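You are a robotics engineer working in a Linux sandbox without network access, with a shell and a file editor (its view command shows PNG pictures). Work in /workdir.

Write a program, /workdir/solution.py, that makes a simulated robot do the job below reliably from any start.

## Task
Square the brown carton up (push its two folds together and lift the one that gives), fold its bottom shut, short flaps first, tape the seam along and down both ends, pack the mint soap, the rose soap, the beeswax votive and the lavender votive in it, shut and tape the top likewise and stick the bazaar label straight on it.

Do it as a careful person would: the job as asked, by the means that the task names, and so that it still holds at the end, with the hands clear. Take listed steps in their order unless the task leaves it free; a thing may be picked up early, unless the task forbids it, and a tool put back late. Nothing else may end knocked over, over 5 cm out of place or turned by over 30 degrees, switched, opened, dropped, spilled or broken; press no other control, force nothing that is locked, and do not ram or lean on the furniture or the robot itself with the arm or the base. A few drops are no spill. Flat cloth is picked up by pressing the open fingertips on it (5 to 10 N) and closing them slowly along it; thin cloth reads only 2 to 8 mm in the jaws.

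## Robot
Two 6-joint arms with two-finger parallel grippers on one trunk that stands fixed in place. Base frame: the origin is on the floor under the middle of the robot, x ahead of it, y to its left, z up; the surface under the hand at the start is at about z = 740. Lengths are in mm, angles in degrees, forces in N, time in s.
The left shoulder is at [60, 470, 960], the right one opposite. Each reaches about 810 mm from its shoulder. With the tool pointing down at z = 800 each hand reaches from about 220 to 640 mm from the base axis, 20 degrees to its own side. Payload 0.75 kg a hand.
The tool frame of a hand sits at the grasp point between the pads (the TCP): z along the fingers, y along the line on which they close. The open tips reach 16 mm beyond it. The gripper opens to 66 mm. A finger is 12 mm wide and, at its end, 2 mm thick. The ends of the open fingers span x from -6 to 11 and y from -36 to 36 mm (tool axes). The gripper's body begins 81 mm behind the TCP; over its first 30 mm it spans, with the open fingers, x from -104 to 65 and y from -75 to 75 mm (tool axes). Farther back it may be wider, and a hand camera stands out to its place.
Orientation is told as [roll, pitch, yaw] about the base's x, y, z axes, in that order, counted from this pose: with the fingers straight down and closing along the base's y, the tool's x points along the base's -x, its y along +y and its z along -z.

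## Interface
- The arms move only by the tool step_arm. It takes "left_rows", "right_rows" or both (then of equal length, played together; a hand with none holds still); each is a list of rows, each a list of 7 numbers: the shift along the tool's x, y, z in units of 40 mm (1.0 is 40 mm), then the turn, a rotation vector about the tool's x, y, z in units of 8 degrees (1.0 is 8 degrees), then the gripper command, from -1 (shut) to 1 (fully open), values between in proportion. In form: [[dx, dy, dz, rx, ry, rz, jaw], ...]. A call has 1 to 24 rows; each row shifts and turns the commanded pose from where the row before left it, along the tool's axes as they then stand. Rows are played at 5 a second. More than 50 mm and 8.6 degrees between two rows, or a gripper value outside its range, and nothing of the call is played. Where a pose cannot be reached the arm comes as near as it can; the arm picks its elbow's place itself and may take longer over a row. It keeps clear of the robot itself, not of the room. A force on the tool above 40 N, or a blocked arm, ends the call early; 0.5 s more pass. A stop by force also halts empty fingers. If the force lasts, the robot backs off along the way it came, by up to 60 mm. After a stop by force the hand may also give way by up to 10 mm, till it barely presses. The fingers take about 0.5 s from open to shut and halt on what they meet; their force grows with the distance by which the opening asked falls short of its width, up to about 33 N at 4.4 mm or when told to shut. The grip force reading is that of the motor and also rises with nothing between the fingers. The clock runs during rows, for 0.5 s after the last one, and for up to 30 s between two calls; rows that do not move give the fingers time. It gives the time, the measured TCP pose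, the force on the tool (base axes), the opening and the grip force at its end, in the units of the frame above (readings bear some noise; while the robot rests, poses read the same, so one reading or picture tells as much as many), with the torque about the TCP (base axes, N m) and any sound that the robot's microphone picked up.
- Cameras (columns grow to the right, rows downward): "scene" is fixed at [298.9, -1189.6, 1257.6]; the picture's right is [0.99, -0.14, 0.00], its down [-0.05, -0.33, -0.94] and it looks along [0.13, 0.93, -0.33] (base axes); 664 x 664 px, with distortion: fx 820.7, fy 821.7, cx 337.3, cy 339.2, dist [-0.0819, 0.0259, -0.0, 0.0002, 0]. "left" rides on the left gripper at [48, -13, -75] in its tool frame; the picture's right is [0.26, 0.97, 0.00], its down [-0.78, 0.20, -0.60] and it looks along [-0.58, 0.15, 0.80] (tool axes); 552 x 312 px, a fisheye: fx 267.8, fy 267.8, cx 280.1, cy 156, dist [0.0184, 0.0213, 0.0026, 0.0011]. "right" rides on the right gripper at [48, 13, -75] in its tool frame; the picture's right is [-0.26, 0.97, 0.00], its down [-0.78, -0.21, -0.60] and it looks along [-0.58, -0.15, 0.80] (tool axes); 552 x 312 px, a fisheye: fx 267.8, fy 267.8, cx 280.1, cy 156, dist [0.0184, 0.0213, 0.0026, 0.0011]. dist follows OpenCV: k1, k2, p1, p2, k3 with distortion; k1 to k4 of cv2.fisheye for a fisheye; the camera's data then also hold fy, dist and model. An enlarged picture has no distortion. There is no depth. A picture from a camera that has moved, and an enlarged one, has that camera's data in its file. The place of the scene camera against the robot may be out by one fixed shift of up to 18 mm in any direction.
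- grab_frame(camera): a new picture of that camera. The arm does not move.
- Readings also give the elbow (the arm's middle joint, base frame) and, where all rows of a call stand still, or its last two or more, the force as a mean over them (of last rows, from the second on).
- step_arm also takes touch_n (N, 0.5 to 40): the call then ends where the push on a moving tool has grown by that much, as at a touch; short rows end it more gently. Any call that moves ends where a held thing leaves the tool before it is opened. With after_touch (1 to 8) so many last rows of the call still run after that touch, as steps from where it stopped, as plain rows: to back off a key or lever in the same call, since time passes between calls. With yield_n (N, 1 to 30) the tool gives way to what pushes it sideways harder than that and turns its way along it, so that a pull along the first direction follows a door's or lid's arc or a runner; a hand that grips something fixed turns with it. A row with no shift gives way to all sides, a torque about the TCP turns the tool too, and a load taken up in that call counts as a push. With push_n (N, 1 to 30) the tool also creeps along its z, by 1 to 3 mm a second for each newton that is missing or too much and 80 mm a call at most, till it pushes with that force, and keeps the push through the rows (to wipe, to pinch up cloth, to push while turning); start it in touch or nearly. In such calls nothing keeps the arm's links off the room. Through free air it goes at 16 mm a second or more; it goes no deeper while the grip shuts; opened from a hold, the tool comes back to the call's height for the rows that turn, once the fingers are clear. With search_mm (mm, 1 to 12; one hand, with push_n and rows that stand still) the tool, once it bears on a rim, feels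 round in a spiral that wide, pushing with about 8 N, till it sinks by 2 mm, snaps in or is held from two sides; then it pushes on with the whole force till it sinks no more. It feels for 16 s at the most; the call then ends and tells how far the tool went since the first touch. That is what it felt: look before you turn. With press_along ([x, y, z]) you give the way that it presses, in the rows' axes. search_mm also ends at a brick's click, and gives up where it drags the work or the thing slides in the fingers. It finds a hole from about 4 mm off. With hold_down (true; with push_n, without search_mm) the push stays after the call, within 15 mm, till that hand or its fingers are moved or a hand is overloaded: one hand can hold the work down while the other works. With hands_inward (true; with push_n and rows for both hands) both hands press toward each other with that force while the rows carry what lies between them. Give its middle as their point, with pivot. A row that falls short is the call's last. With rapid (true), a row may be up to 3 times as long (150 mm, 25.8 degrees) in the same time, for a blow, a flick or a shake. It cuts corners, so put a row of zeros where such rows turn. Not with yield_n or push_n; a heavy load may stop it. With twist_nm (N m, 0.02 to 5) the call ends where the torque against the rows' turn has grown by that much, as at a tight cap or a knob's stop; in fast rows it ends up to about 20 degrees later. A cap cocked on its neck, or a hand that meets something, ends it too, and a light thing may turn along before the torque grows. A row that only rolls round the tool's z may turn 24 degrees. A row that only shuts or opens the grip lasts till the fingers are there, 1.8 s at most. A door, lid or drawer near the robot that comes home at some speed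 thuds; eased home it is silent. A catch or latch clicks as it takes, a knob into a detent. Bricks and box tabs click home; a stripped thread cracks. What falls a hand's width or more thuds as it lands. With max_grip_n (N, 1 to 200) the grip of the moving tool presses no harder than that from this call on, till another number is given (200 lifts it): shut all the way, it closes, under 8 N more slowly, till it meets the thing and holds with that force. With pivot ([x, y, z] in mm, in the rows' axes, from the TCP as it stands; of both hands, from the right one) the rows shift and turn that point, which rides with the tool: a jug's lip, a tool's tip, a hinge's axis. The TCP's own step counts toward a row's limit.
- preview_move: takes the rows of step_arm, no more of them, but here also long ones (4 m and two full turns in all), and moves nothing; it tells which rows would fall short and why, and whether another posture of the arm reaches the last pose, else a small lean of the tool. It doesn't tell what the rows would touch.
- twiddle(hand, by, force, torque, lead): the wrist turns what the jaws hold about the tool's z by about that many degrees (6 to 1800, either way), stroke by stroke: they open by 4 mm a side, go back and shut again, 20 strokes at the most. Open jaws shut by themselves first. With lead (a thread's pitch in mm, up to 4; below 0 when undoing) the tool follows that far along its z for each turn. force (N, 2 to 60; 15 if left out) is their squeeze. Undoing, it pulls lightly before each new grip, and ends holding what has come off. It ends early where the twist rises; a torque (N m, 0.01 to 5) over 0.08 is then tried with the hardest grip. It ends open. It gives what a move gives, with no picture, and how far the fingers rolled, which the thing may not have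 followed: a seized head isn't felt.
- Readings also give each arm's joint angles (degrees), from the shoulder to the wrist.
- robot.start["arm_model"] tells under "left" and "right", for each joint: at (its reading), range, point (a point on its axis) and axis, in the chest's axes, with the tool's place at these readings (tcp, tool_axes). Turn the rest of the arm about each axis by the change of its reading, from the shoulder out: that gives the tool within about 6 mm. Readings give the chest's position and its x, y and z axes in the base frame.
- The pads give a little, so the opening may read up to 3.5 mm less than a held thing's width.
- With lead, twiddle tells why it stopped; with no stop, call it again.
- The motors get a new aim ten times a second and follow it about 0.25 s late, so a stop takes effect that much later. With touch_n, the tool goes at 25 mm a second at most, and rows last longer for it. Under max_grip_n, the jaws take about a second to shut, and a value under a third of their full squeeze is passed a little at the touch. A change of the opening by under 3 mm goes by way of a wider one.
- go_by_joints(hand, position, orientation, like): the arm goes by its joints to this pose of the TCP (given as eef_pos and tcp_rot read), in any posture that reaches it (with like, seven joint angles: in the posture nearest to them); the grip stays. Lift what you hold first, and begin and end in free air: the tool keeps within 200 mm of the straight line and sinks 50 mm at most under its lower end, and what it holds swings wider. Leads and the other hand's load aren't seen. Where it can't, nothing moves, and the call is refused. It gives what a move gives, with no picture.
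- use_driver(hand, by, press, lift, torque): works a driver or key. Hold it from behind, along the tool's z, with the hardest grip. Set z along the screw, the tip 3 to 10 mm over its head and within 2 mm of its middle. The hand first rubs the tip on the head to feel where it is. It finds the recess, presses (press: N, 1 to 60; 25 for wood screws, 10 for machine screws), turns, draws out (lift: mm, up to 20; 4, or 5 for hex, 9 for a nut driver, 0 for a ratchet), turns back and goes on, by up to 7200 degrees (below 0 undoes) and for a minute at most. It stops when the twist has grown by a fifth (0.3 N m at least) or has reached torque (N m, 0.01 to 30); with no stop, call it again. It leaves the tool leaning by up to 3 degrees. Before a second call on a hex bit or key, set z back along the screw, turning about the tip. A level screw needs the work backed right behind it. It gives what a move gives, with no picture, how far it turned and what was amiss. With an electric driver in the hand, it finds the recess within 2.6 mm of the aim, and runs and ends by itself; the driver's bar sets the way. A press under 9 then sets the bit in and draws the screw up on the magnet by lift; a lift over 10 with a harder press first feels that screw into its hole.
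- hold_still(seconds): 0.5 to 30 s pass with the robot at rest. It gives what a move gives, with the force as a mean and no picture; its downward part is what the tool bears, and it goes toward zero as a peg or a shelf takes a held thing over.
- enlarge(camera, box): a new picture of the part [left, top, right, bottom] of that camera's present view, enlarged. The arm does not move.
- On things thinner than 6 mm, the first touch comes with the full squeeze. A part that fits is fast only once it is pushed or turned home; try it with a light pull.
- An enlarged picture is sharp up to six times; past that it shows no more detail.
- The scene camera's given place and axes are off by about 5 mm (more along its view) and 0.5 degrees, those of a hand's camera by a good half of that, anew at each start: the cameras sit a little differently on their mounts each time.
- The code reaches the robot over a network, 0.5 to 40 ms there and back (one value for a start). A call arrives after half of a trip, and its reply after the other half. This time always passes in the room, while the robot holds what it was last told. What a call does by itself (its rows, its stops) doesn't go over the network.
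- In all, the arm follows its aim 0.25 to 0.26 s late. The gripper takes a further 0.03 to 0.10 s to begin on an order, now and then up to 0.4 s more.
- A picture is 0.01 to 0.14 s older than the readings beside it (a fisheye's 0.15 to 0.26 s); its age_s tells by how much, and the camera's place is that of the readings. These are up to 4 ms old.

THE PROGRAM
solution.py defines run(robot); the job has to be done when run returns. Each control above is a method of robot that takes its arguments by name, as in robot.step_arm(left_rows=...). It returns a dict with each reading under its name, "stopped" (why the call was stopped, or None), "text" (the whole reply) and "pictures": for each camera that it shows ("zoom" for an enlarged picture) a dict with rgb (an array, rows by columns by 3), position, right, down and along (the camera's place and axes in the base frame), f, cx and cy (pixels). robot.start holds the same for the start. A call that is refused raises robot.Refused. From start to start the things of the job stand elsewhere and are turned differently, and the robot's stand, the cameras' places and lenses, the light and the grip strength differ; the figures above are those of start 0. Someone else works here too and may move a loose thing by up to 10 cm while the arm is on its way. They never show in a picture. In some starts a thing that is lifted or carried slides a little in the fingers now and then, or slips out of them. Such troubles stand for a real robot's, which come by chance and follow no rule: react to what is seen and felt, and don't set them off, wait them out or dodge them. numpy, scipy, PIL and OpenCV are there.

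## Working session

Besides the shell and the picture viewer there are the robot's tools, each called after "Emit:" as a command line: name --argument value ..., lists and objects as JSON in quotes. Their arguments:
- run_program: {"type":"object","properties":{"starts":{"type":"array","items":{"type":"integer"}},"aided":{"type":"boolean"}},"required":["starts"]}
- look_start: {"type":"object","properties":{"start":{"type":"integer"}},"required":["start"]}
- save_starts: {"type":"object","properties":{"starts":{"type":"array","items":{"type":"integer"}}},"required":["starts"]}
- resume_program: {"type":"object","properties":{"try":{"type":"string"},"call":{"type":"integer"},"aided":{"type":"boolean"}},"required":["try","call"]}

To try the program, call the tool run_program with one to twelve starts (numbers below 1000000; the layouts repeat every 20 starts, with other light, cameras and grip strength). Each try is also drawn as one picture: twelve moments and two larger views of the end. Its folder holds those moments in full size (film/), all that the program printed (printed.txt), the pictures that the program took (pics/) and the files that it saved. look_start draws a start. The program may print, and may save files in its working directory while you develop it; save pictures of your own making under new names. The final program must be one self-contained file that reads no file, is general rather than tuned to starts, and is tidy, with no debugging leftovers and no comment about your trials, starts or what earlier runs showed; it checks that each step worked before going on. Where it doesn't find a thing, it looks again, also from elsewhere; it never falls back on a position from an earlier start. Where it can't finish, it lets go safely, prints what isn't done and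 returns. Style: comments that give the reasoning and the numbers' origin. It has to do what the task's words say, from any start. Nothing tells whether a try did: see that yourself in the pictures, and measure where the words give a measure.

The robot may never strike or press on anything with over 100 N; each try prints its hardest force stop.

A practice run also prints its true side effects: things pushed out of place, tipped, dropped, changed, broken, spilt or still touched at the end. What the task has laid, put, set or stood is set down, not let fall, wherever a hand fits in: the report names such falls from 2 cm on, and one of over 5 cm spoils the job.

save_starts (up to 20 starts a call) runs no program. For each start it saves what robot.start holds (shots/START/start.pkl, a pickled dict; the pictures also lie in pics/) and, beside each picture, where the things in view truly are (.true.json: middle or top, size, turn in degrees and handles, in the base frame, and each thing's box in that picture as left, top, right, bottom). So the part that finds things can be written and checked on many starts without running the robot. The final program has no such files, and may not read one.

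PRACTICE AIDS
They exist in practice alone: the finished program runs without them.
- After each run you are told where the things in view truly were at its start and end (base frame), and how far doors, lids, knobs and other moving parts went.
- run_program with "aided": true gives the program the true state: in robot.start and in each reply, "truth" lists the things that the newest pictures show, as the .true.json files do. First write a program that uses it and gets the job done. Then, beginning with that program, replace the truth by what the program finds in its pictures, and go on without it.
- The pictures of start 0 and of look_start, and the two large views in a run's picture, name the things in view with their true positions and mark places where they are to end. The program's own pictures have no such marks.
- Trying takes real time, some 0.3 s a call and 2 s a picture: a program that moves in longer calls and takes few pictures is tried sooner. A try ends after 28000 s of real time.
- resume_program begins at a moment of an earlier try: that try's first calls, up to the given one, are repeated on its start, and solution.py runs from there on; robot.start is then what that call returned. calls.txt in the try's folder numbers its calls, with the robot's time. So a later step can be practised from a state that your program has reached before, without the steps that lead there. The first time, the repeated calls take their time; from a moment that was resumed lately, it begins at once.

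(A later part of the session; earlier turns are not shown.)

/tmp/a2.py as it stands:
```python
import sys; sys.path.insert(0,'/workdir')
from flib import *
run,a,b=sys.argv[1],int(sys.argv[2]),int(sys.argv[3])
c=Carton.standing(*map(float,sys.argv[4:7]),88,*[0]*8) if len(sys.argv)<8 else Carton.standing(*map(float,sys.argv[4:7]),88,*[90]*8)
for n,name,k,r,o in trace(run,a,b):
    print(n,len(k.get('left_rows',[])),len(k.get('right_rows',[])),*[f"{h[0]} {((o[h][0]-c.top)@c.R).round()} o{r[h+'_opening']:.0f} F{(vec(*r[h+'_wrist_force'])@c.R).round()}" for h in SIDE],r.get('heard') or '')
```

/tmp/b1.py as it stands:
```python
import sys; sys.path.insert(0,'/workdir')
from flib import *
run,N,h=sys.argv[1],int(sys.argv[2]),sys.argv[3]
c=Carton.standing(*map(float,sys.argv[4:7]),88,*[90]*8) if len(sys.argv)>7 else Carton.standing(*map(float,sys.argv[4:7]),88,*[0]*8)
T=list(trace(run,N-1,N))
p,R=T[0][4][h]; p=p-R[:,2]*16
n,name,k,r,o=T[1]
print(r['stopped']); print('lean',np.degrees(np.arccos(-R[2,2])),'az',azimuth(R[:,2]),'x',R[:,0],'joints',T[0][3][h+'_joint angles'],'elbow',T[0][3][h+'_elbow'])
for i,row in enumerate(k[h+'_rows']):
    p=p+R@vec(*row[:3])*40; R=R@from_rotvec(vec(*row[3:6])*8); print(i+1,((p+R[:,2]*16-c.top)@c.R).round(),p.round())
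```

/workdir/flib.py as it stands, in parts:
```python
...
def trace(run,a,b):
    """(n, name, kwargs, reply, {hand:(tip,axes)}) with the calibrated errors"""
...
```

Emit:
run_program --starts '[0,1,2,5,7,9,12,18]' --aided true

```text
start 0: the program ran to its end; ended at 1050 s after 517 calls; force stops 3, the hardest at 40 N; side effects: none; picture: runs/086_start0/film.png
truly, at the start (base frame, mm): mint soap middle [352.0, 87.0, 753.0], turned 80.0 degrees; brown carton inside top [429.0, -99.0, 818.0], turned -97.0 degrees; rose soap middle [454.0, 107.0, 753.0], turned 168.0 degrees; beeswax votive middle [385.0, 200.0, 758.0], turned 64.0 degrees; lavender votive middle [567.0, 69.0, 758.0], turned 111.0 degrees; bazaar label middle [561.0, 187.0, 815.0], turned -75.0 degrees; brown carton back bottom flap middle [366.0, -242.0, 751.0], turned to 0.0 degrees (shut 90.0, open 0.0); brown carton front bottom flap middle [385.0, -93.0, 742.0], turned to 0.0 degrees (shut 90.0, open 0.0); brown carton left bottom flap middle [393.0, -59.0, 748.0], turned to 0.0 degrees (shut 90.0, open 0.0); brown carton right bottom flap middle [365.0, -277.0, 744.0], turned to -0.0 degrees (shut 90.0, open 0.0); brown carton back wall middle [454.0, -253.0, 751.0], turned to 178.0 degrees (shut 90.0, open 0.0); brown carton left wall middle [477.0, -70.0, 748.0], turned to 2.0 degrees (shut 90.0, open 0.0); brown carton right wall middle [449.0, -288.0, 744.0], turned to 2.0 degrees (shut 90.0, open 0.0); label feeder middle [586.0, 194.0, 777.0], turned -75.0 degrees; brown carton back top flap middle [542.0, -265.0, 751.0], turned to 0.0 degrees (shut 90.0, open 0.0); brown carton left top flap middle [562.0, -81.0, 748.0], turned to 0.0 degrees (shut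 90.0, open 0.0)
truly, at the end (base frame, mm): brown carton middle [446.0, -149.0, 792.0], turned -47.0 degrees; mint soap middle [352.0, 87.0, 753.0], turned 80.0 degrees; rose soap middle [453.0, 113.0, 753.0], turned 169.0 degrees; beeswax votive middle [385.0, 200.0, 758.0], turned 64.0 degrees; lavender votive middle [567.0, 69.0, 758.0], turned 111.0 degrees; bazaar label middle [561.0, 187.0, 815.0], turned -75.0 degrees; brown carton right top flap middle [467.0, -286.0, 877.0], turned to -0.0 degrees (shut 90.0, open 0.0); red tape gun middle [526.0, -467.0, 769.0], turned 21.0 degrees; brown carton right wall middle [467.0, -286.0, 792.0], turned to 87.4 degrees (shut 90.0, open 0.0); brown carton back top flap middle [341.0, -254.0, 881.0], turned to 8.2 degrees (shut 90.0, open 0.0); brown carton right bottom flap middle [440.0, -259.0, 746.0], turned to 89.9 degrees (shut 90.0, open 0.0); brown carton back wall middle [337.0, -258.0, 792.0], turned to 92.6 degrees (shut 90.0, open 0.0); brown carton front top flap middle [459.0, -138.0, 877.0], turned to -27.1 degrees (shut 90.0, open 0.0); brown carton back bottom flap middle [365.0, -232.0, 742.0], turned to 90.0 degrees (shut 90.0, open 0.0); brown carton front bottom flap middle [418.0, -175.0, 742.0], turned to 90.2 degrees (shut 90.0, open 0.0); brown carton left top flap middle [316.0, -121.0, 877.0], turned to 0.0 degrees (shut 90.0, open 0.0)
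truly, parts that move: brown carton back bottom flap turns from 90 (shut) to 0 (open) degrees: 0 at the start, -2.3 to 90.4 on the way, 90 at the end; brown carton front bottom flap turns from 90 (shut) to 0 (open) degrees: 0 at the start, -1.5 to 90.4 on the way, 90.2 at the end; brown carton left bottom flap turns from 90 (shut) to 0 (open) degrees: 0 at the start, 0 to 172 on the way, 89.9 at the end; brown carton right bottom flap turns from 90 (shut) to 0 (open) degrees: -0 at the start, -0 to 169.6 on the way, 89.9 at the end; brown carton back wall turns from 90 (shut) to 0 (open) degrees: 178 at the start, 53.7 to 178 on the way, 92.6 at the end; brown carton left wall turns from 90 (shut) to 0 (open) degrees: 2 at the start, 2 to 126.3 on the way, 87.4 at the end; brown carton right wall turns from 90 (shut) to 0 (open) degrees: 2 at the start, 2 to 126.3 on the way, 87.4 at the end; brown carton back top flap turns from 90 (shut) to 0 (open) degrees: 0 at the start, -1.1 to 11.6 on the way, 8.2 at the end

start 1: the program ran to its end; ended at 1152 s after 610 calls; force stops 2, the hardest at 40 N; side effects: none; picture: runs/086_start1/film.png
truly, at the start (base frame, mm): brown carton middle [381.0, -147.0, 742.0], turned -97.0 degrees; mint soap middle [339.0, 46.0, 753.0], turned 58.0 degrees; brown carton inside top [337.0, -141.0, 818.0], turned -97.0 degrees; rose soap middle [600.0, -125.0, 753.0], turned 38.0 degrees; beeswax votive middle [461.0, 15.0, 758.0], turned 168.0 degrees; lavender votive middle [427.0, 91.0, 758.0], turned 20.0 degrees; bazaar label middle [571.0, 117.0, 815.0], turned -86.0 degrees; brown carton left wall middle [385.0, -112.0, 748.0], turned to 2.0 degrees (shut 90.0, open 0.0); brown carton back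 wall middle [363.0, -296.0, 751.0], turned to 178.0 degrees (shut 90.0, open 0.0); brown carton front bottom flap middle [293.0, -136.0, 742.0], turned to 0.0 degrees (shut 90.0, open 0.0); brown carton left bottom flap middle [301.0, -102.0, 748.0], turned to 0.0 degrees (shut 90.0, open 0.0); brown carton front top flap middle [469.0, -158.0, 742.0], turned to 0.0 degrees (shut 90.0, open 0.0); brown carton left top flap middle [470.0, -122.0, 748.0], turned to 0.0 degrees (shut 90.0, open 0.0); brown carton back bottom flap middle [274.0, -285.0, 751.0], turned to 0.0 degrees (shut 90.0, open 0.0); brown carton back top flap middle [451.0, -307.0, 751.0], turned to 0.0 degrees (shut 90.0, open 0.0); label feeder middle [597.0, 119.0, 777.0], turned -86.0 degrees
truly, at the end (base frame, mm): brown carton middle [500.0, -116.0, 792.0], turned -50.0 degrees; mint soap middle [340.0, 51.0, 753.0], turned 61.0 degrees; rose soap middle [522.0, -616.0, 753.0], turned 164.0 degrees; beeswax votive middle [466.0, 31.0, 758.0], turned 170.0 degrees; lavender votive middle [334.0, 164.0, 758.0], turned 4.0 degrees; bazaar label middle [571.0, 117.0, 815.0], turned -86.0 degrees; red tape gun middle [472.0, -495.0, 769.0], turned 14.0 degrees; brown carton right top flap middle [516.0, -254.0, 877.0], turned to 0.1 degrees (shut 90.0, open 0.0); brown carton back top flap middle [386.0, -221.0, 881.0], turned to -1.4 degrees (shut 90.0, open 0.0); brown carton right wall middle [516.0, -254.0, 792.0], turned to 87.4 degrees (shut 90.0, open 0.0); brown carton back wall middle [387.0, -221.0, 792.0], turned to 92.6 degrees (shut 90.0, open 0.0); brown carton right bottom flap middle [490.0, -226.0, 746.0], turned to 89.9 degrees (shut 90.0, open 0.0); brown carton front top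 flap middle [508.0, -109.0, 880.0], turned to -16.8 degrees (shut 90.0, open 0.0); brown carton left top flap middle [371.0, -83.0, 877.0], turned to -0.1 degrees (shut 90.0, open 0.0); brown carton front bottom flap middle [471.0, -141.0, 742.0], turned to 90.2 degrees (shut 90.0, open 0.0); brown carton left wall middle [371.0, -83.0, 792.0], turned to 87.4 degrees (shut 90.0, open 0.0)
truly, parts that move: brown carton left wall turns from 90 (shut) to 0 (open) degrees: 2 at the start, 2 to 127 on the way, 87.4 at the end; brown carton back wall turns from 90 (shut) to 0 (open) degrees: 178 at the start, 53 to 178 on the way, 92.6 at the end; brown carton front bottom flap turns from 90 (shut) to 0 (open) degrees: 0 at the start, -1.5 to 90.4 on the way, 90.2 at the end; brown carton left bottom flap turns from 90 (shut) to 0 (open) degrees: 0 at the start, 0 to 172 on the way, 89.9 at the end; brown carton front top flap turns from 90 (shut) to 0 (open) degrees: 0 at the start, -16.8 to 3.5 on the way, -16.8 at the end; brown carton left top flap turns from 90 (shut) to 0 (open) degrees: 0 at the start, -0.1 to 0.1 on the way, -0.1 at the end; brown carton back bottom flap turns from 90 (shut) to 0 (open) degrees: 0 at the start, -7.1 to 90.4 on the way, 90.1 at the end; brown carton back top flap turns from 90 (shut) to 0 (open) degrees: 0 at the start, -1.4 to 3.2 on the way, -1.4 at the end

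start 2: the program ran to its end; ended at 1226 s after 598 calls; force stops 0; side effects: none; picture: runs/086_start2/film.png
truly, at the start (base frame, mm): mint soap middle [350.0, 62.0, 753.0], turned 69.0 degrees; brown carton inside top [445.0, -126.0, 818.0], turned -109.0 degrees; rose soap middle [384.0, 198.0, 753.0], turned 153.0 degrees; beeswax votive middle [492.0, 93.0, 758.0], turned -67.0 degrees; lavender votive middle [605.0, 75.0, 758.0], turned 20.0 degrees; bazaar label middle [592.0, 201.0, 815.0], turned -86.0 degrees; brown carton front bottom flap middle [403.0, -112.0, 742.0], turned to 0.0 degrees (shut 90.0, open 0.0); brown carton left bottom flap middle [418.0, -80.0, 748.0], turned to 0.0 degrees (shut 90.0, open 0.0); brown carton back bottom flap middle [355.0, -254.0, 751.0], turned to 0.0 degrees (shut 90.0, open 0.0); brown carton left wall middle [498.0, -107.0, 748.0], turned to 2.0 degrees (shut 90.0, open 0.0); brown carton right bottom flap middle [347.0, -288.0, 744.0], turned to -0.0 degrees (shut 90.0, open 0.0); brown carton back wall middle [439.0, -282.0, 751.0], turned to 178.0 degrees (shut 90.0, open 0.0); brown carton right wall middle [428.0, -316.0, 744.0], turned to 2.0 degrees (shut 90.0, open 0.0); brown carton left top flap middle [579.0, -134.0, 748.0], turned to 0.0 degrees (shut 90.0, open 0.0); brown carton front top flap middle [571.0, -169.0, 742.0], turned to 0.0 degrees (shut 90.0, open 0.0); brown carton back top flap middle [523.0, -311.0, 751.0], turned to 0.0 degrees (shut 90.0, open 0.0)
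truly, at the end (base frame, mm): brown carton middle [465.0, -143.0, 792.0], turned -49.0 degrees; mint soap middle [350.0, 62.0, 753.0], turned 69.0 degrees; rose soap middle [384.0, 198.0, 753.0], turned 153.0 degrees; beeswax votive middle [460.0, 134.0, 758.0], turned -53.0 degrees; lavender votive middle [605.0, 75.0, 758.0], turned 20.0 degrees; bazaar label middle [592.0, 201.0, 815.0], turned -86.0 degrees; red tape gun middle [618.0, -491.0, 769.0], turned 5.0 degrees; brown carton right top flap middle [483.0, -280.0, 877.0], turned to -0.0 degrees (shut 90.0, open 0.0); brown carton right wall middle [483.0, -280.0, 792.0], turned to 87.4 degrees (shut 90.0, open 0.0); brown carton back top flap middle [364.0, -240.0, 879.0], turned to 21.1 degrees (shut 90.0, open 0.0); brown carton back wall middle [354.0, -249.0, 792.0], turned to 92.6 degrees (shut 90.0, open 0.0); brown carton front top flap middle [475.0, -133.0, 879.0], turned to -21.2 degrees (shut 90.0, open 0.0); brown carton back bottom flap middle [382.0, -224.0, 742.0], turned to 90.0 degrees (shut 90.0, open 0.0); brown carton left top flap middle [335.0, -112.0, 877.0], turned to 0.0 degrees (shut 90.0, open 0.0); label feeder middle [618.0, 203.0, 777.0], turned -86.0 degrees
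truly, parts that move: brown carton front bottom flap turns from 90 (shut) to 0 (open) degrees: 0 at the start, -1.5 to 90.3 on the way, 90.1 at the end; brown carton left bottom flap turns from 90 (shut) to 0 (open) degrees: 0 at the start, 0 to 169.8 on the way, 89.8 at the end; brown carton back bottom flap turns from 90 (shut) to 0 (open) degrees: 0 at the start, -1.9 to 90.4 on the way, 90 at the end; brown carton left wall turns from 90 (shut) to 0 (open) degrees: 2 at the start, 2 to 128.6 on the way, 87.4 at the end; brown carton right bottom flap turns from 90 (shut) to 0 (open) degrees: -0 at the start, -0 to 165.9 on the way, 89.8 at the end; brown carton back wall turns from 90 (shut) to 0 (open) degrees: 178 at the start, 51.4 to 178 on the way, 92.6 at the end; brown carton right wall turns from 90 (shut) to 0 (open) degrees: 2 at the start, 2 to 128.6 on the way, 87.4 at the end; brown carton left top flap turns from 90 (shut) to 0 (open) degrees: 0 at the start, 0 to 0 on the way, 0 at the end

start 5: the program ran to its end; ended at 459 s after 228 calls; force stops 0; side effects: none; picture: runs/086_start5/film.png
truly, at the start (base frame, mm): brown carton middle [430.0, -169.0, 742.0], turned -91.0 degrees; mint soap middle [305.0, 54.0, 753.0], turned 81.0 degrees; brown carton inside top [386.0, -168.0, 818.0], turned -91.0 degrees; rose soap middle [446.0, 185.0, 753.0], turned 91.0 degrees; beeswax votive middle [422.0, 37.0, 758.0], turned -78.0 degrees; lavender votive middle [557.0, -18.0, 758.0], turned 31.0 degrees; bazaar label middle [574.0, 112.0, 815.0], turned -99.0 degrees; brown carton left bottom flap middle [346.0, -132.0, 748.0], turned to 0.0 degrees (shut 90.0, open 0.0); brown carton front bottom flap middle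 [341.0, -167.0, 742.0], turned to 0.0 degrees (shut 90.0, open 0.0); brown carton left wall middle [431.0, -134.0, 748.0], turned to 2.0 degrees (shut 90.0, open 0.0); brown carton back bottom flap middle [338.0, -317.0, 751.0], turned to 0.0 degrees (shut 90.0, open 0.0); brown carton left top flap middle [516.0, -136.0, 748.0], turned to 0.0 degrees (shut 90.0, open 0.0); brown carton back wall middle [426.0, -319.0, 751.0], turned to 178.0 degrees (shut 90.0, open 0.0); brown carton front top flap middle [519.0, -172.0, 742.0], turned to 0.0 degrees (shut 90.0, open 0.0); label feeder middle [599.0, 108.0, 777.0], turned -99.0 degrees; brown carton right bottom flap middle [341.0, -352.0, 744.0], turned to -0.0 degrees (shut 90.0, open 0.0)
truly, at the end (base frame, mm): brown carton middle [573.0, -400.0, 866.0], turned -29.0 degrees; mint soap middle [305.0, 54.0, 753.0], turned 81.0 degrees; brown carton inside top [610.0, -332.0, 911.0], turned -29.0 degrees; rose soap middle [446.0, 185.0, 753.0], turned 91.0 degrees; beeswax votive middle [332.0, 162.0, 758.0], turned -97.0 degrees; lavender votive middle [561.0, 9.0, 758.0], turned 33.0 degrees; bazaar label middle [574.0, 112.0, 815.0], turned -99.0 degrees; brown carton front bottom flap middle [572.0, -401.0, 955.0], turned to -1.5 degrees (shut 90.0, open 0.0); brown carton left bottom flap middle [536.0, -295.0, 945.0], turned to 32.7 degrees (shut 90.0, open 0.0); brown carton left wall middle [519.0, -283.0, 866.0], turned to 83.2 degrees (shut 90.0, open 0.0); label feeder middle [599.0, 108.0, 777.0], turned -99.0 degrees; brown carton left top flap middle [520.0, -284.0, 782.0], turned to 0.9 degrees (shut 90.0, open 0.0); brown carton front top flap middle [573.0, -399.0, 778.0], turned to 0.6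 degrees (shut 90.0, open 0.0); red tape gun middle [540.0, -500.0, 769.0], turned 11.0 degrees; brown carton back bottom flap middle [662.0, -274.0, 955.0], turned to -1.2 degrees (shut 90.0, open 0.0); brown carton right bottom flap middle [715.0, -391.0, 951.0], turned to -0.2 degrees (shut 90.0, open 0.0)
truly, parts that move: brown carton left bottom flap turns from 90 (shut) to 0 (open) degrees: 0 at the start, -0.2 to 66.5 on the way, 32.7 at the end; brown carton front bottom flap turns from 90 (shut) to 0 (open) degrees: 0 at the start, -2.2 to 3.3 on the way, -1.5 at the end; brown carton left wall turns from 90 (shut) to 0 (open) degrees: 2 at the start, 2 to 126.4 on the way, 83.2 at the end; brown carton back bottom flap turns from 90 (shut) to 0 (open) degrees: 0 at the start, -2.8 to 0 on the way, -1.2 at the end; brown carton left top flap turns from 90 (shut) to 0 (open) degrees: 0 at the start, 0 to 1.4 on the way, 0.9 at the end; brown carton back wall turns from 90 (shut) to 0 (open) degrees: 178 at the start, 53.6 to 178 on the way, 96.8 at the end; brown carton front top flap turns from 90 (shut) to 0 (open) degrees: 0 at the start, -1.8 to 1.1 on the way, 0.6 at the end; brown carton right bottom flap turns from 90 (shut) to 0 (open) degrees: -0 at the start, -0.2 to -0 on the way, -0.2 at the end

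start 7: the program ran to its end; ended at 993 s after 502 calls; force stops 3, the hardest at 40 N; side effects: none; picture: runs/086_start7/film.png
truly, at the start (base frame, mm): brown carton middle [423.0, -139.0, 742.0], turned -78.0 degrees; mint soap middle [397.0, 140.0, 753.0], turned -68.0 degrees; brown carton inside top [379.0, -148.0, 818.0], turned -78.0 degrees; rose soap middle [605.0, 219.0, 753.0], turned 108.0 degrees; beeswax votive middle [394.0, 236.0, 758.0], turned -138.0 degrees; lavender votive middle [431.0, 33.0, 758.0], turned -157.0 degrees; bazaar label middle [535.0, 99.0, 815.0], turned -101.0 degrees; brown carton left bottom flap middle [333.0, -122.0, 748.0], turned to 0.0 degrees (shut 90.0, open 0.0); brown carton front bottom flap middle [336.0, -157.0, 742.0], turned to 0.0 degrees (shut 90.0, open 0.0); brown carton left wall middle [416.0, -105.0, 748.0], turned to 2.0 degrees (shut 90.0, open 0.0); brown carton back bottom flap middle [367.0, -304.0, 751.0], turned to 0.0 degrees (shut 90.0, open 0.0); brown carton back wall middle [454.0, -286.0, 751.0], turned to 178.0 degrees (shut 90.0, open 0.0); brown carton left top flap middle [499.0, -87.0, 748.0], turned to 0.0 degrees (shut 90.0, open 0.0); brown carton front top flap middle [510.0, -121.0, 742.0], turned to 0.0 degrees (shut 90.0, open 0.0); brown carton back top flap middle [541.0, -267.0, 751.0], turned to 0.0 degrees (shut 90.0, open 0.0); label feeder middle [560.0, 94.0, 777.0], turned -101.0 degrees
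truly, at the end (base frame, mm): brown carton middle [481.0, -127.0, 792.0], turned -47.0 degrees; mint soap middle [397.0, 140.0, 753.0], turned -68.0 degrees; rose soap middle [510.0, 248.0, 753.0], turned -14.0 degrees; beeswax votive middle [394.0, 236.0, 758.0], turned -138.0 degrees; lavender votive middle [431.0, 35.0, 758.0], turned -157.0 degrees; bazaar label middle [535.0, 99.0, 815.0], turned -101.0 degrees; red tape gun middle [542.0, -477.0, 769.0], turned 3.0 degrees; brown carton right top flap middle [502.0, -263.0, 877.0], turned to 0.1 degrees (shut 90.0, open 0.0); brown carton right wall middle [502.0, -263.0, 792.0], turned to 87.4 degrees (shut 90.0, open 0.0); brown carton back top flap middle [371.0, -236.0, 881.0], turned to -1.4 degrees (shut 90.0, open 0.0); brown carton back wall middle [372.0, -235.0, 792.0], turned to 92.6 degrees (shut 90.0, open 0.0); brown carton right bottom flap middle [475.0, -236.0, 746.0], turned to 89.8 degrees (shut 90.0, open 0.0); brown carton back bottom flap middle [400.0, -209.0, 742.0], turned to 90.0 degrees (shut 90.0, open 0.0); brown carton front top flap middle [492.0, -116.0, 878.0], turned to -23.6 degrees (shut 90.0, open 0.0); brown carton front bottom flap middle [453.0, -152.0, 742.0], turned to 90.1 degrees (shut 90.0, open 0.0); brown carton left top flap middle [351.0, -99.0, 877.0], turned to 0.7 degrees (shut 90.0, open 0.0)
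truly, parts that move: brown carton left bottom flap turns from 90 (shut) to 0 (open) degrees: 0 at the start, 0 to 169.6 on the way, 89.8 at the end; brown carton front bottom flap turns from 90 (shut) to 0 (open) degrees: 0 at the start, -1.5 to 90.4 on the way, 90.1 at the end; brown carton left wall turns from 90 (shut) to 0 (open) degrees: 2 at the start, 2 to 127.5 on the way, 87.4 at the end; brown carton back bottom flap turns from 90 (shut) to 0 (open) degrees: 0 at the start, -3.2 to 90.3 on the way, 90 at the end; brown carton back wall turns from 90 (shut) to 0 (open) degrees: 178 at the start, 52.5 to 178 on the way, 92.6 at the end; brown carton left top flap turns from 90 (shut) to 0 (open) degrees: 0 at the start, 0 to 1.3 on the way, 0.7 at the end; brown carton front top flap turns from 90 (shut) to 0 (open) degrees: 0 at the start, -23.6 to 3.1 on the way, -23.6 at the end; brown carton back top flap turns from 90 (shut) to 0 (open) degrees: 0 at the start, -2.1 to 3.4 on the way, -1.4 at the end

start 9: the program ran to its end; ended at 975 s after 494 calls; force stops 3, the hardest at 40 N; side effects: none; picture: runs/086_start9/film.png
truly, at the start (base frame, mm): brown carton middle [346.0, -242.0, 742.0], turned -87.0 degrees; mint soap middle [367.0, 30.0, 753.0], turned -105.0 degrees; brown carton inside top [302.0, -244.0, 818.0], turned -87.0 degrees; rose soap middle [467.0, 64.0, 753.0], turned 93.0 degrees; beeswax votive middle [345.0, 120.0, 758.0], turned -22.0 degrees; lavender votive middle [355.0, -53.0, 758.0], turned 12.0 degrees; bazaar label middle [586.0, -47.0, 815.0], turned -85.0 degrees; brown carton left wall middle [345.0, -207.0, 748.0], turned to 2.0 degrees (shut 90.0, open 0.0); brown carton left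 bottom flap middle [260.0, -211.0, 748.0], turned to 0.0 degrees (shut 90.0, open 0.0); brown carton left top flap middle [430.0, -203.0, 748.0], turned to 0.0 degrees (shut 90.0, open 0.0); brown carton front bottom flap middle [258.0, -246.0, 742.0], turned to 0.0 degrees (shut 90.0, open 0.0); brown carton front top flap middle [435.0, -238.0, 742.0], turned to 0.0 degrees (shut 90.0, open 0.0); brown carton back wall middle [353.0, -392.0, 751.0], turned to 178.0 degrees (shut 90.0, open 0.0); brown carton back bottom flap middle [264.0, -396.0, 751.0], turned to 0.0 degrees (shut 90.0, open 0.0); brown carton back top flap middle [442.0, -388.0, 751.0], turned to 0.0 degrees (shut 90.0, open 0.0); label feeder middle [612.0, -44.0, 777.0], turned -85.0 degrees
truly, at the end (base frame, mm): brown carton middle [445.0, -154.0, 792.0], turned -45.0 degrees; mint soap middle [368.0, 32.0, 753.0], turned -104.0 degrees; rose soap middle [467.0, 64.0, 753.0], turned 93.0 degrees; beeswax votive middle [345.0, 120.0, 758.0], turned -22.0 degrees; lavender votive middle [292.0, 56.0, 758.0], turned -50.0 degrees; bazaar label middle [586.0, -47.0, 815.0], turned -85.0 degrees; red tape gun middle [455.0, -604.0, 769.0], turned 24.0 degrees; brown carton right top flap middle [473.0, -289.0, 877.0], turned to -0.0 degrees (shut 90.0, open 0.0); brown carton back top flap middle [341.0, -268.0, 881.0], turned to -1.4 degrees (shut 90.0, open 0.0); brown carton right wall middle [473.0, -289.0, 792.0], turned to 87.4 degrees (shut 90.0, open 0.0); brown carton back wall middle [342.0, -267.0, 792.0], turned to 92.6 degrees (shut 90.0, open 0.0); brown carton right bottom flap middle [445.0, -263.0, 746.0], turned to 89.8 degrees (shut 90.0, open 0.0); brown carton back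 bottom flap middle [369.0, -240.0, 742.0], turned to 90.0 degrees (shut 90.0, open 0.0); brown carton left top flap middle [314.0, -132.0, 877.0], turned to 0.0 degrees (shut 90.0, open 0.0)
truly, parts that move: brown carton left wall turns from 90 (shut) to 0 (open) degrees: 2 at the start, 2 to 125.2 on the way, 87.4 at the end; brown carton left bottom flap turns from 90 (shut) to 0 (open) degrees: 0 at the start, -0.3 to 169.4 on the way, 89.8 at the end; brown carton left top flap turns from 90 (shut) to 0 (open) degrees: 0 at the start, 0 to 0 on the way, 0 at the end; brown carton front bottom flap turns from 90 (shut) to 0 (open) degrees: 0 at the start, -1.5 to 90.3 on the way, 90.1 at the end; brown carton front top flap turns from 90 (shut) to 0 (open) degrees: 0 at the start, -23.8 to 2.5 on the way, -23.8 at the end; brown carton back wall turns from 90 (shut) to 0 (open) degrees: 178 at the start, 54.8 to 178 on the way, 92.6 at the end; brown carton back bottom flap turns from 90 (shut) to 0 (open) degrees: 0 at the start, -6.6 to 90.4 on the way, 90 at the end; brown carton back top flap turns from 90 (shut) to 0 (open) degrees: 0 at the start, -1.4 to 3.9 on the way, -1.4 at the end

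start 12: the program ran to its end; ended at 681 s after 362 calls; force stops 6, the hardest at 56 N; side effects: none; picture: runs/086_start12/film.png
truly, at the start (base frame, mm): brown carton middle [460.0, -100.0, 742.0], turned -90.0 degrees; mint soap middle [523.0, 79.0, 753.0], turned 117.0 degrees; brown carton inside top [415.0, -100.0, 818.0], turned -90.0 degrees; rose soap middle [494.0, 236.0, 753.0], turned -41.0 degrees; beeswax votive middle [345.0, 150.0, 758.0], turned 126.0 degrees; lavender votive middle [619.0, 51.0, 758.0], turned 103.0 degrees; bazaar label middle [625.0, 170.0, 815.0], turned -90.0 degrees; brown carton left bottom flap middle [375.0, -65.0, 748.0], turned to 0.0 degrees (shut 90.0, open 0.0); brown carton front bottom flap middle [371.0, -100.0, 742.0], turned to 0.0 degrees (shut 90.0, open 0.0); brown carton left wall middle [460.0, -65.0, 748.0], turned to 2.0 degrees (shut 90.0, open 0.0); brown carton back bottom flap middle [371.0, -250.0, 751.0], turned to 0.0 degrees (shut 90.0, open 0.0); brown carton back wall middle [460.0, -250.0, 751.0], turned to 178.0 degrees (shut 90.0, open 0.0); brown carton left top flap middle [545.0, -65.0, 748.0], turned to 0.0 degrees (shut 90.0, open 0.0); brown carton front top flap middle [549.0, -100.0, 742.0], turned to 0.0 degrees (shut 90.0, open 0.0); brown carton back top flap middle [549.0, -250.0, 751.0], turned to 0.0 degrees (shut 90.0, open 0.0); label feeder middle [651.0, 170.0, 777.0], turned -90.0 degrees
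truly, at the end (base frame, mm): brown carton middle [411.0, -165.0, 866.0], turned -55.0 degrees; mint soap middle [526.0, 87.0, 753.0], turned 114.0 degrees; rose soap middle [494.0, 236.0, 753.0], turned -41.0 degrees; beeswax votive middle [345.0, 150.0, 758.0], turned 126.0 degrees; lavender votive middle [342.0, 77.0, 758.0], turned 102.0 degrees; bazaar label middle [625.0, 170.0, 815.0], turned -90.0 degrees; brown carton front bottom flap middle [411.0, -165.0, 955.0], turned to 0.8 degrees (shut 90.0, open 0.0); brown carton right bottom flap middle [516.0, -182.0, 910.0], turned to 94.0 degrees (shut 90.0, open 0.0); brown carton right wall middle [538.0, -213.0, 866.0], turned to 90.0 degrees (shut 90.0, open 0.0); brown carton left bottom flap middle [423.0, -47.0, 944.0], turned to 35.7 degrees (shut 90.0, open 0.0); brown carton back bottom flap middle [537.0, -77.0, 955.0], turned to 0.9 degrees (shut 90.0, open 0.0); brown carton front top flap middle [407.0, -168.0, 777.0], turned to -8.2 degrees (shut 90.0, open 0.0); brown carton right top flap middle [538.0, -213.0, 781.0], turned to -0.0 degrees (shut 90.0, open 0.0); brown carton back wall middle [537.0, -77.0, 866.0], turned to 90.0 degrees (shut 90.0, open 0.0); brown carton left wall middle [411.0, -29.0, 866.0], turned to 90.0 degrees (shut 90.0, open 0.0); red tape gun middle [504.0, -501.0, 769.0], turned 10.0 degrees
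truly, parts that move: brown carton left bottom flap turns from 90 (shut) to 0 (open) degrees: 0 at the start, 0 to 68.3 on the way, 35.7 at the end; brown carton front bottom flap turns from 90 (shut) to 0 (open) degrees: 0 at the start, -2 to 3.4 on the way, 0.8 at the end; brown carton left wall turns from 90 (shut) to 0 (open) degrees: 2 at the start, 2 to 126.9 on the way, 90 at the end; brown carton back bottom flap turns from 90 (shut) to 0 (open) degrees: 0 at the start, -2.3 to 4.8 on the way, 0.9 at the end; brown carton back wall turns from 90 (shut) to 0 (open) degrees: 178 at the start, 53.1 to 178 on the way, 90 at the end; brown carton left top flap turns from 90 (shut) to 0 (open) degrees: 0 at the start, -0.2 to 1.3 on the way, -0.2 at the end; brown carton front top flap turns from 90 (shut) to 0 (open) degrees: 0 at the start, -8.4 to 1.9 on the way, -8.2 at the end; brown carton back top flap turns from 90 (shut) to 0 (open) degrees: 0 at the start, -4.6 to 8.9 on the way, 7.8 at the end

start 18: the program ran to its end; ended at 1259 s after 650 calls; force stops 1, the hardest at 40 N; side effects: none; picture: runs/086_start18/film.png
truly, at the start (base frame, mm): brown carton middle [393.0, -150.0, 742.0], turned -86.0 degrees; mint soap middle [375.0, 32.0, 753.0], turned 33.0 degrees; brown carton inside top [348.0, -153.0, 818.0], turned -86.0 degrees; rose soap middle [478.0, 136.0, 753.0], turned -128.0 degrees; beeswax votive middle [554.0, 19.0, 758.0], turned -124.0 degrees; lavender votive middle [617.0, -90.0, 758.0], turned 57.0 degrees; bazaar label middle [586.0, 134.0, 815.0], turned -86.0 degrees; brown carton left wall middle [390.0, -115.0, 748.0], turned to 2.0 degrees (shut 90.0, open 0.0); brown carton left bottom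 flap middle [306.0, -121.0, 748.0], turned to 0.0 degrees (shut 90.0, open 0.0); brown carton front bottom flap middle [304.0, -156.0, 742.0], turned to 0.0 degrees (shut 90.0, open 0.0); brown carton left top flap middle [475.0, -109.0, 748.0], turned to 0.0 degrees (shut 90.0, open 0.0); brown carton front top flap middle [481.0, -144.0, 742.0], turned to 0.0 degrees (shut 90.0, open 0.0); brown carton back wall middle [403.0, -300.0, 751.0], turned to 178.0 degrees (shut 90.0, open 0.0); brown carton back bottom flap middle [315.0, -306.0, 751.0], turned to 0.0 degrees (shut 90.0, open 0.0); brown carton back top flap middle [492.0, -293.0, 751.0], turned to 0.0 degrees (shut 90.0, open 0.0); brown carton right wall middle [406.0, -335.0, 744.0], turned to 2.0 degrees (shut 90.0, open 0.0)
truly, at the end (base frame, mm): brown carton middle [452.0, -149.0, 792.0], turned -49.0 degrees; mint soap middle [461.0, -688.0, 753.0], turned -17.0 degrees; rose soap middle [354.0, 152.0, 753.0], turned 164.0 degrees; beeswax votive middle [339.0, -704.0, 758.0], turned -94.0 degrees; lavender votive middle [583.0, -666.0, 758.0], turned 39.0 degrees; bazaar label middle [586.0, 134.0, 815.0], turned -86.0 degrees; red tape gun middle [573.0, -529.0, 769.0], turned 3.0 degrees; brown carton right top flap middle [470.0, -286.0, 877.0], turned to -0.1 degrees (shut 90.0, open 0.0); brown carton right wall middle [470.0, -286.0, 792.0], turned to 87.4 degrees (shut 90.0, open 0.0); brown carton back top flap middle [345.0, -252.0, 881.0], turned to 8.3 degrees (shut 90.0, open 0.0); brown carton right bottom flap middle [444.0, -259.0, 746.0], turned to 89.8 degrees (shut 90.0, open 0.0); brown carton back wall middle [341.0, -255.0, 792.0], turned to 92.6 degrees (shut 90.0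, open 0.0); brown carton front top flap middle [463.0, -139.0, 878.0], turned to -22.2 degrees (shut 90.0, open 0.0); brown carton back bottom flap middle [369.0, -230.0, 742.0], turned to 90.0 degrees (shut 90.0, open 0.0); brown carton left top flap middle [323.0, -119.0, 877.0], turned to 0.9 degrees (shut 90.0, open 0.0); brown carton front bottom flap middle [423.0, -174.0, 742.0], turned to 90.1 degrees (shut 90.0, open 0.0)
truly, parts that move: brown carton left wall turns from 90 (shut) to 0 (open) degrees: 2 at the start, 2 to 127.5 on the way, 87.4 at the end; brown carton left bottom flap turns from 90 (shut) to 0 (open) degrees: 0 at the start, 0 to 168.6 on the way, 89.8 at the end; brown carton front bottom flap turns from 90 (shut) to 0 (open) degrees: 0 at the start, -1.4 to 90.4 on the way, 90.1 at the end; brown carton left top flap turns from 90 (shut) to 0 (open) degrees: 0 at the start, 0 to 1.4 on the way, 0.9 at the end; brown carton front top flap turns from 90 (shut) to 0 (open) degrees: 0 at the start, -22.2 to 1.3 on the way, -22.2 at the end; brown carton back wall turns from 90 (shut) to 0 (open) degrees: 178 at the start, 52.5 to 178 on the way, 92.6 at the end; brown carton back bottom flap turns from 90 (shut) to 0 (open) degrees: 0 at the start, -2 to 90.4 on the way, 90 at the end; brown carton back top flap turns from 90 (shut) to 0 (open) degrees: 0 at the start, -0.6 to 8.3 on the way, 8.3 at the end
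```

```bash
cd /workdir; for s in 0 2 7; do echo == $s; sed -n '/carry True/,$p' runs/086_start$s/log.txt | cut -c1-130| head -14; done; for s in 5 12; do echo == $s; grep -v 'take\|set the' runs/086_start$s/log.txt | cut -c1-150 | tail -32; done; grep -h 'lay_strip [TF]' runs/086*/log.txt | tr -d '\n'
```

```text
== 0
  [352] carry True
   [371] see [ 404. -200.  133.   93.    0.   -4.    2.    3.] 0.77 195
  [371] bend right 1 -56 False
  [385] STOP stopped in row 13 (right hand): the force on the tool passed its limit at 40 N (
   [390] see [ 415. -190.  133.   93.   -1.   -6.    1.    2.] 0.76 191
  [390] bend right 1 -56 False
  [400] STOP stopped in row 13 (right hand): the force on the tool passed its limit at 40 N (
   [405] see [ 448. -178.  127.   94.   -2.   -6.    1.    2.] 0.7 180
  [405] bend right 1 -56 False
  [419] STOP stopped in row 12 (right hand): the force on the tool passed its limit at 40 N (
   [423] see [ 472. -164.  126.   93.   -2.   -6.    2.    2.] 0.73 196
  [423] bend right 3 -56 True
  [423] carry False
   [444] see [ 401. -198.  132.   92.   -2.   -6.    3.    4.] 0.76 182
== 2
  [411] carry True
   [431] see [ 395. -204.  130.   92.    1.   -3.    1.    2.] 0.8 180
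  [431] bend right 1 -56 False
   [451] see [ 472. -210.  114.   92.   -1.  -25.    2.    2.] 0.5 157
   [453] see [ 471. -209.  114.   93.    0.  -25.   -1.    1.] 0.58 245
   [455] see [ 471. -209.  113.   94.   -0.   -4.   -1.    1.] 0.85 303
  [455] bend right 1 -56 False
  [455] carry False
   [472] see [ 401. -198.  134.   92.    1.   -4.    1.    2.] 0.83 202
   [490] see [ 480. -199.  117.   91.   -2.  -27.    0.   -1.] 0.44 139
   [492] see [ 475. -200.  116.   94.   -1.  -24.   -1.   -5.] 0.54 205
   [494] see [ 475. -200.  116.   94.   -1.   -4.   -0.    1.] 0.81 286
  [494] bend right 1 -56 False
  [494] carry False
== 7
  [388] carry True
   [411] see [ 402. -200.  133.   94.   -1.   -1.   -1.   -1.] 0.79 176
  [411] bend right 1 -56 False
  [421] STOP stopped in row 13 (right hand): the force on the tool passed its limit at 40 N (
   [426] see [ 418. -188.  130.   93.   -3.   -3.   -0.   -3.] 0.76 173
  [426] bend right 1 -56 False
  [437] STOP stopped in row 14 (right hand): the force on the tool passed its limit at 40 N (
   [442] see [ 428. -180.  130.   94.   -4.   -1.    1.   -4.] 0.74 173
  [442] bend right 1 -56 False
  [452] STOP stopped in row 14 (right hand): the force on the tool passed its limit at 40 N (
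   [457] see [ 433. -176.  129.   94.   -1.   -3.    0.   -2.] 0.73 162
  [457] bend right 3 -56 True
   [457] right bend a flap: gap 1 worth -10 az 69 lean 80
   [479] see [ 425. -187.  132.   94.   -3.   -4.   -0.  -25.] 0.68 191
== 5
   [63] left reach the left fold: gap 2 worth 1 az -92 lean 32
  [73] push_open
   [109] see [443. -43. -93.  79.] 0.86 257
   [121] see [ 387. -193.  132.   78.    5.    0.    1.   -3.] 0.86 243
  [121] bend left 0 40
   [123] left bend a flap: gap -1 worth -9 az -40 lean 87
   [150] see [ 372. -178.  144.   86.   33.    2.    2.   -3.] 0.85 269
  [150] crease_short 0
   [161] see [ 425. -212.  147.   85.   34.   -0.    0.   -4.] 0.89 262
  [161] crease_short 0
   [172] see [ 479. -243.  149.   84.   35.   -1.    0.   -2.] 0.87 262
  [172] crease_short 0
   [181] see [ 618. -339.  151.   83.   93.   -2.    1.   -1.] 0.86 198
  [181] carry False
[181] trouble in fold the bottom's short flaps : no way is found to shift the carton
   [188] see [ 617. -339.  151.   83.   93.   -2.    1.   -1.] 0.84 263
  [206] carry False
[206] trouble in fold the bottom's short flaps : no way is found to shift the carton
   [212] see [ 617. -339.  151.   83.  112.   -2.    1.   -1.] 0.83 252
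  [226] carry False
[226] trouble in fold the bottom's short flaps : no way is found to shift the carton
[226] TROUBLE fold the bottom's short flaps no way is found to shift the carton
== 12
  [161] bend right 2 40
   [161] right bend a flap: gap -1 worth -10 az 112 lean 87
   [179] see [ 463. -235.  118.   86.   92.   -2.   39.   -3.] 0.72 242
  [179] crease_short 2
   [190] see [ 472. -242.  117.   88.   92.   -3.   70.   -2.] 0.7 228
  [190] crease_short 2
   [201] see [ 474. -252.  117.   88.   92.   -3.   71.   -2.] 0.71 266
  [201] crease_short 2
   [212] see [ 475. -260.  117.   88.   92.   -3.  119.   -2.] 0.7 263
[212] t=424 fold the bottom's short flaps | inside nan -62.0 tilt nan walls [87.1, 87.1, 92.9] bottom [35.4, 118.1, -0.2, -1.4] top [0.0, -0.0, 0.5, 0
  [212] bend left 3 40
  [212] carry False
   [229] see [ 401. -201.  134.   87.   92.    1.  117.   -3.] 0.7 211
  [245] STOP stopped in row 24 (left hand): the force on the tool passed its limit at 40 N (t
   [252] see [ 371. -203.  134.   89.   92.    1.  102.   -1.] 0.77 226
  [252] bend left 3 40
  [271] STOP stopped in row 24 (left hand): the force on the tool passed its limit at 40 N (t
   [279] see [ 360. -212.  134.   88.   92.    1.  100.   -1.] 0.7 193
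  [279] bend left 3 40
  [295] STOP stopped in row 2 (left hand): the force on the tool passed its limit at 40 N (th
   [303] see [ 355. -225.  132.   88.   92.    1.  102.   -1.] 0.68 179
  [303] bend right 1 40
  [317] STOP stopped in row 16 (right hand): the force on the tool passed its limit at 55 N (
   [321] see [ 387. -187.  127.   91.   92.    3.   96.   -2.] 0.77 239
  [321] bend right 1 40
  [336] STOP stopped in row 17 (right hand): the force on the tool passed its limit at 56 N (
   [340] see [ 424. -156.  126.   90.  101.    3.   77.   -1.] 0.69 220
  [340] bend right 1 40
  [354] STOP stopped in row 18 (right hand): the force on the tool passed its limit at 55 N (
   [358] see [ 460. -124.  124.   89.  101.    4.   77.   -3.] 0.66 256
   [360] see [ 461. -123.  124.   90.  108.    3.   93.   -2.] 0.77 271
[360] CAP shut and tape the bottom bend
    [326] lay_strip True     [394] lay_strip False     [485] lay_strip True     [467] lay_strip True     [384] lay_strip True     [364] lay_strip True     [343] lay_strip True 
```

```bash
cd /workdir && python3 /tmp/a2.py 086_start7 412 423 402 -200 133 1 | sed 's/l \[.*r \[/r [/'; python3 /tmp/b1.py 086_start7 421 right 402 -200 133 1 | head -17;  python3 /tmp/a2.py 086_start2 433 449 395 -204 130 1 | sed 's/l \[.*r \[/r [/'; python3 - <<'E'
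from flib import *
for run,ns in (('086_start7',(421,437)),('086_start0',(385,400))):
    for N in ns:
        for n,name,k,r,o in trace(run,N,N): print(run,n,r['right_joint angles'],r['right_elbow'],r['right_wrist_force'])
E
```

```text
412 0 24 r [  7.  66. 120.] o0 F[ 1. -1.  2.] 
413 0 4 r [  1.  61. 110.] o0 F[ 1. -1.  4.] 
414 0 1 r [  1.  59. 108.] o0 F[1. 0. 3.] 
415 0 3 r [ 1. 60. 83.] o0 F[ 0. -2.  4.] 
416 0 1 r [-0. 59. 81.] o0 F[-1. -1.  4.] 
417 0 1 r [-0. 58. 80.] o0 F[1. 0. 5.] 
418 0 1 r [-0. 57. 79.] o0 F[0. 1. 8.] 
419 0 1 r [-1. 56. 79.] o0 F[-1.  0.  8.] 
420 0 1 r [-1. 58. 79.] o0 F[-1. -0. -4.] 
421 0 24 r [  3. 106.  68.] o0 F[-1. -0. -4.] 
422 0 6 r [  3.  99. 130.] o0 F[-1. -1. -6.] 
stopped in row 13 (right hand): the force on the tool passed its limit at 40 N (the readings are from after the stop); the commanded pose is now the measured one
lean 57.31814523845666 az 62.161713639087786 x [-0.3 -0.5 -0.8] joints [20.5, -5.9, 0.0, 145.0, 98.0, 32.7, -135.0] elbow [89.0, -459.9, 1261.5]
1 [-0. 62. 72.] [ 351. -254.  926.]
2 [ 4. 72. 68.] [ 341. -258.  922.]
3 [ 5. 78. 67.] [ 336. -262.  921.]
4 [ 5. 84. 66.] [ 331. -265.  920.]
5 [ 6. 90. 65.] [ 326. -268.  919.]
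6 [ 7. 95. 63.] [ 322. -272.  916.]
7 [  8. 100.  60.] [ 317. -275.  914.]
8 [  9. 106.  57.] [ 313. -277.  911.]
9 [ 10. 111.  54.] [ 308. -280.  908.]
10 [ 13. 117.  44.] [ 302. -282.  898.]
11 [ 14. 121.  40.] [ 298. -284.  894.]
12 [ 16. 125.  36.] [ 294. -286.  890.]
13 [ 17. 129.  31.] [ 290. -288.  885.]
14 [ 17. 129.  31.] [ 290. -288.  885.]
15 [ 11. 119.  45.] [ 302. -285.  899.]
433 0 1 r [-13.  64. 110.] o0 F[ 2. -8. -2.] 
434 0 1 r [-13.  64. 108.] o0 F[-0.  0.  3.] 
435 0 1 r [-12.  63. 109.] o0 F[ 1.  0. -6.] 
436 0 3 r [-11.  64.  81.] o0 F[-0. -1.  4.] 
437 0 1 r [-14.  64.  84.] o0 F[ 0. -1. -6.] 
438 0 1 r [-14.  63.  83.] o0 F[-3.  6.  1.] 
439 0 1 r [-14.  62.  82.] o0 F[-0. -0.  3.] 
440 0 1 r [-14.  64.  79.] o0 F[ 0. -2.  4.] 
441 0 1 r [-14.  64.  77.] o0 F[-0. -2.  4.] 
442 0 1 r [-14.  64.  75.] o0 F[-0. -1.  4.] 
443 0 1 r [-14.  64.  73.] o0 F[-1. -1.  4.] 
444 0 1 r [-14.  63.  73.] o0 F[-0. -2.  5.] 
445 0 1 r [-14.  62.  73.] o0 F[0. 1. 7.] 
446 0 1 r [-13.  64.  75.] o0 F[ 2. -5. -5.] 
447 0 24 r [-13. 100.  89.] o0 F[ 1.  0. -5.] 
448 0 6 r [-14. 100. 130.] o0 F[-0.  0. -6.] 
086_start7 421 [14.5, -10.4, 0.0, 155.2, 101.7, 38.9, -144.7] [65.0, -467.8, 1267.8] [0.6, -0.5, -4.5]
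086_start7 437 [19.4, -9.1, 0.0, 154.0, 110.9, 35.3, -150.1] [71.4, -468.0, 1265.0] [-1.3, -1.5, -3.8]
086_start0 385 [11.6, -10.7, 0.0, 154.1, 99.6, 43.2, -136.8] [61.1, -467.0, 1266.0] [-0.2, -1.8, -3.9]
086_start0 400 [14.4, -8.6, 0.0, 152.0, 102.3, 40.7, -137.0] [73.2, -466.9, 1268.0] [0.9, -1.7, -4.5]
```

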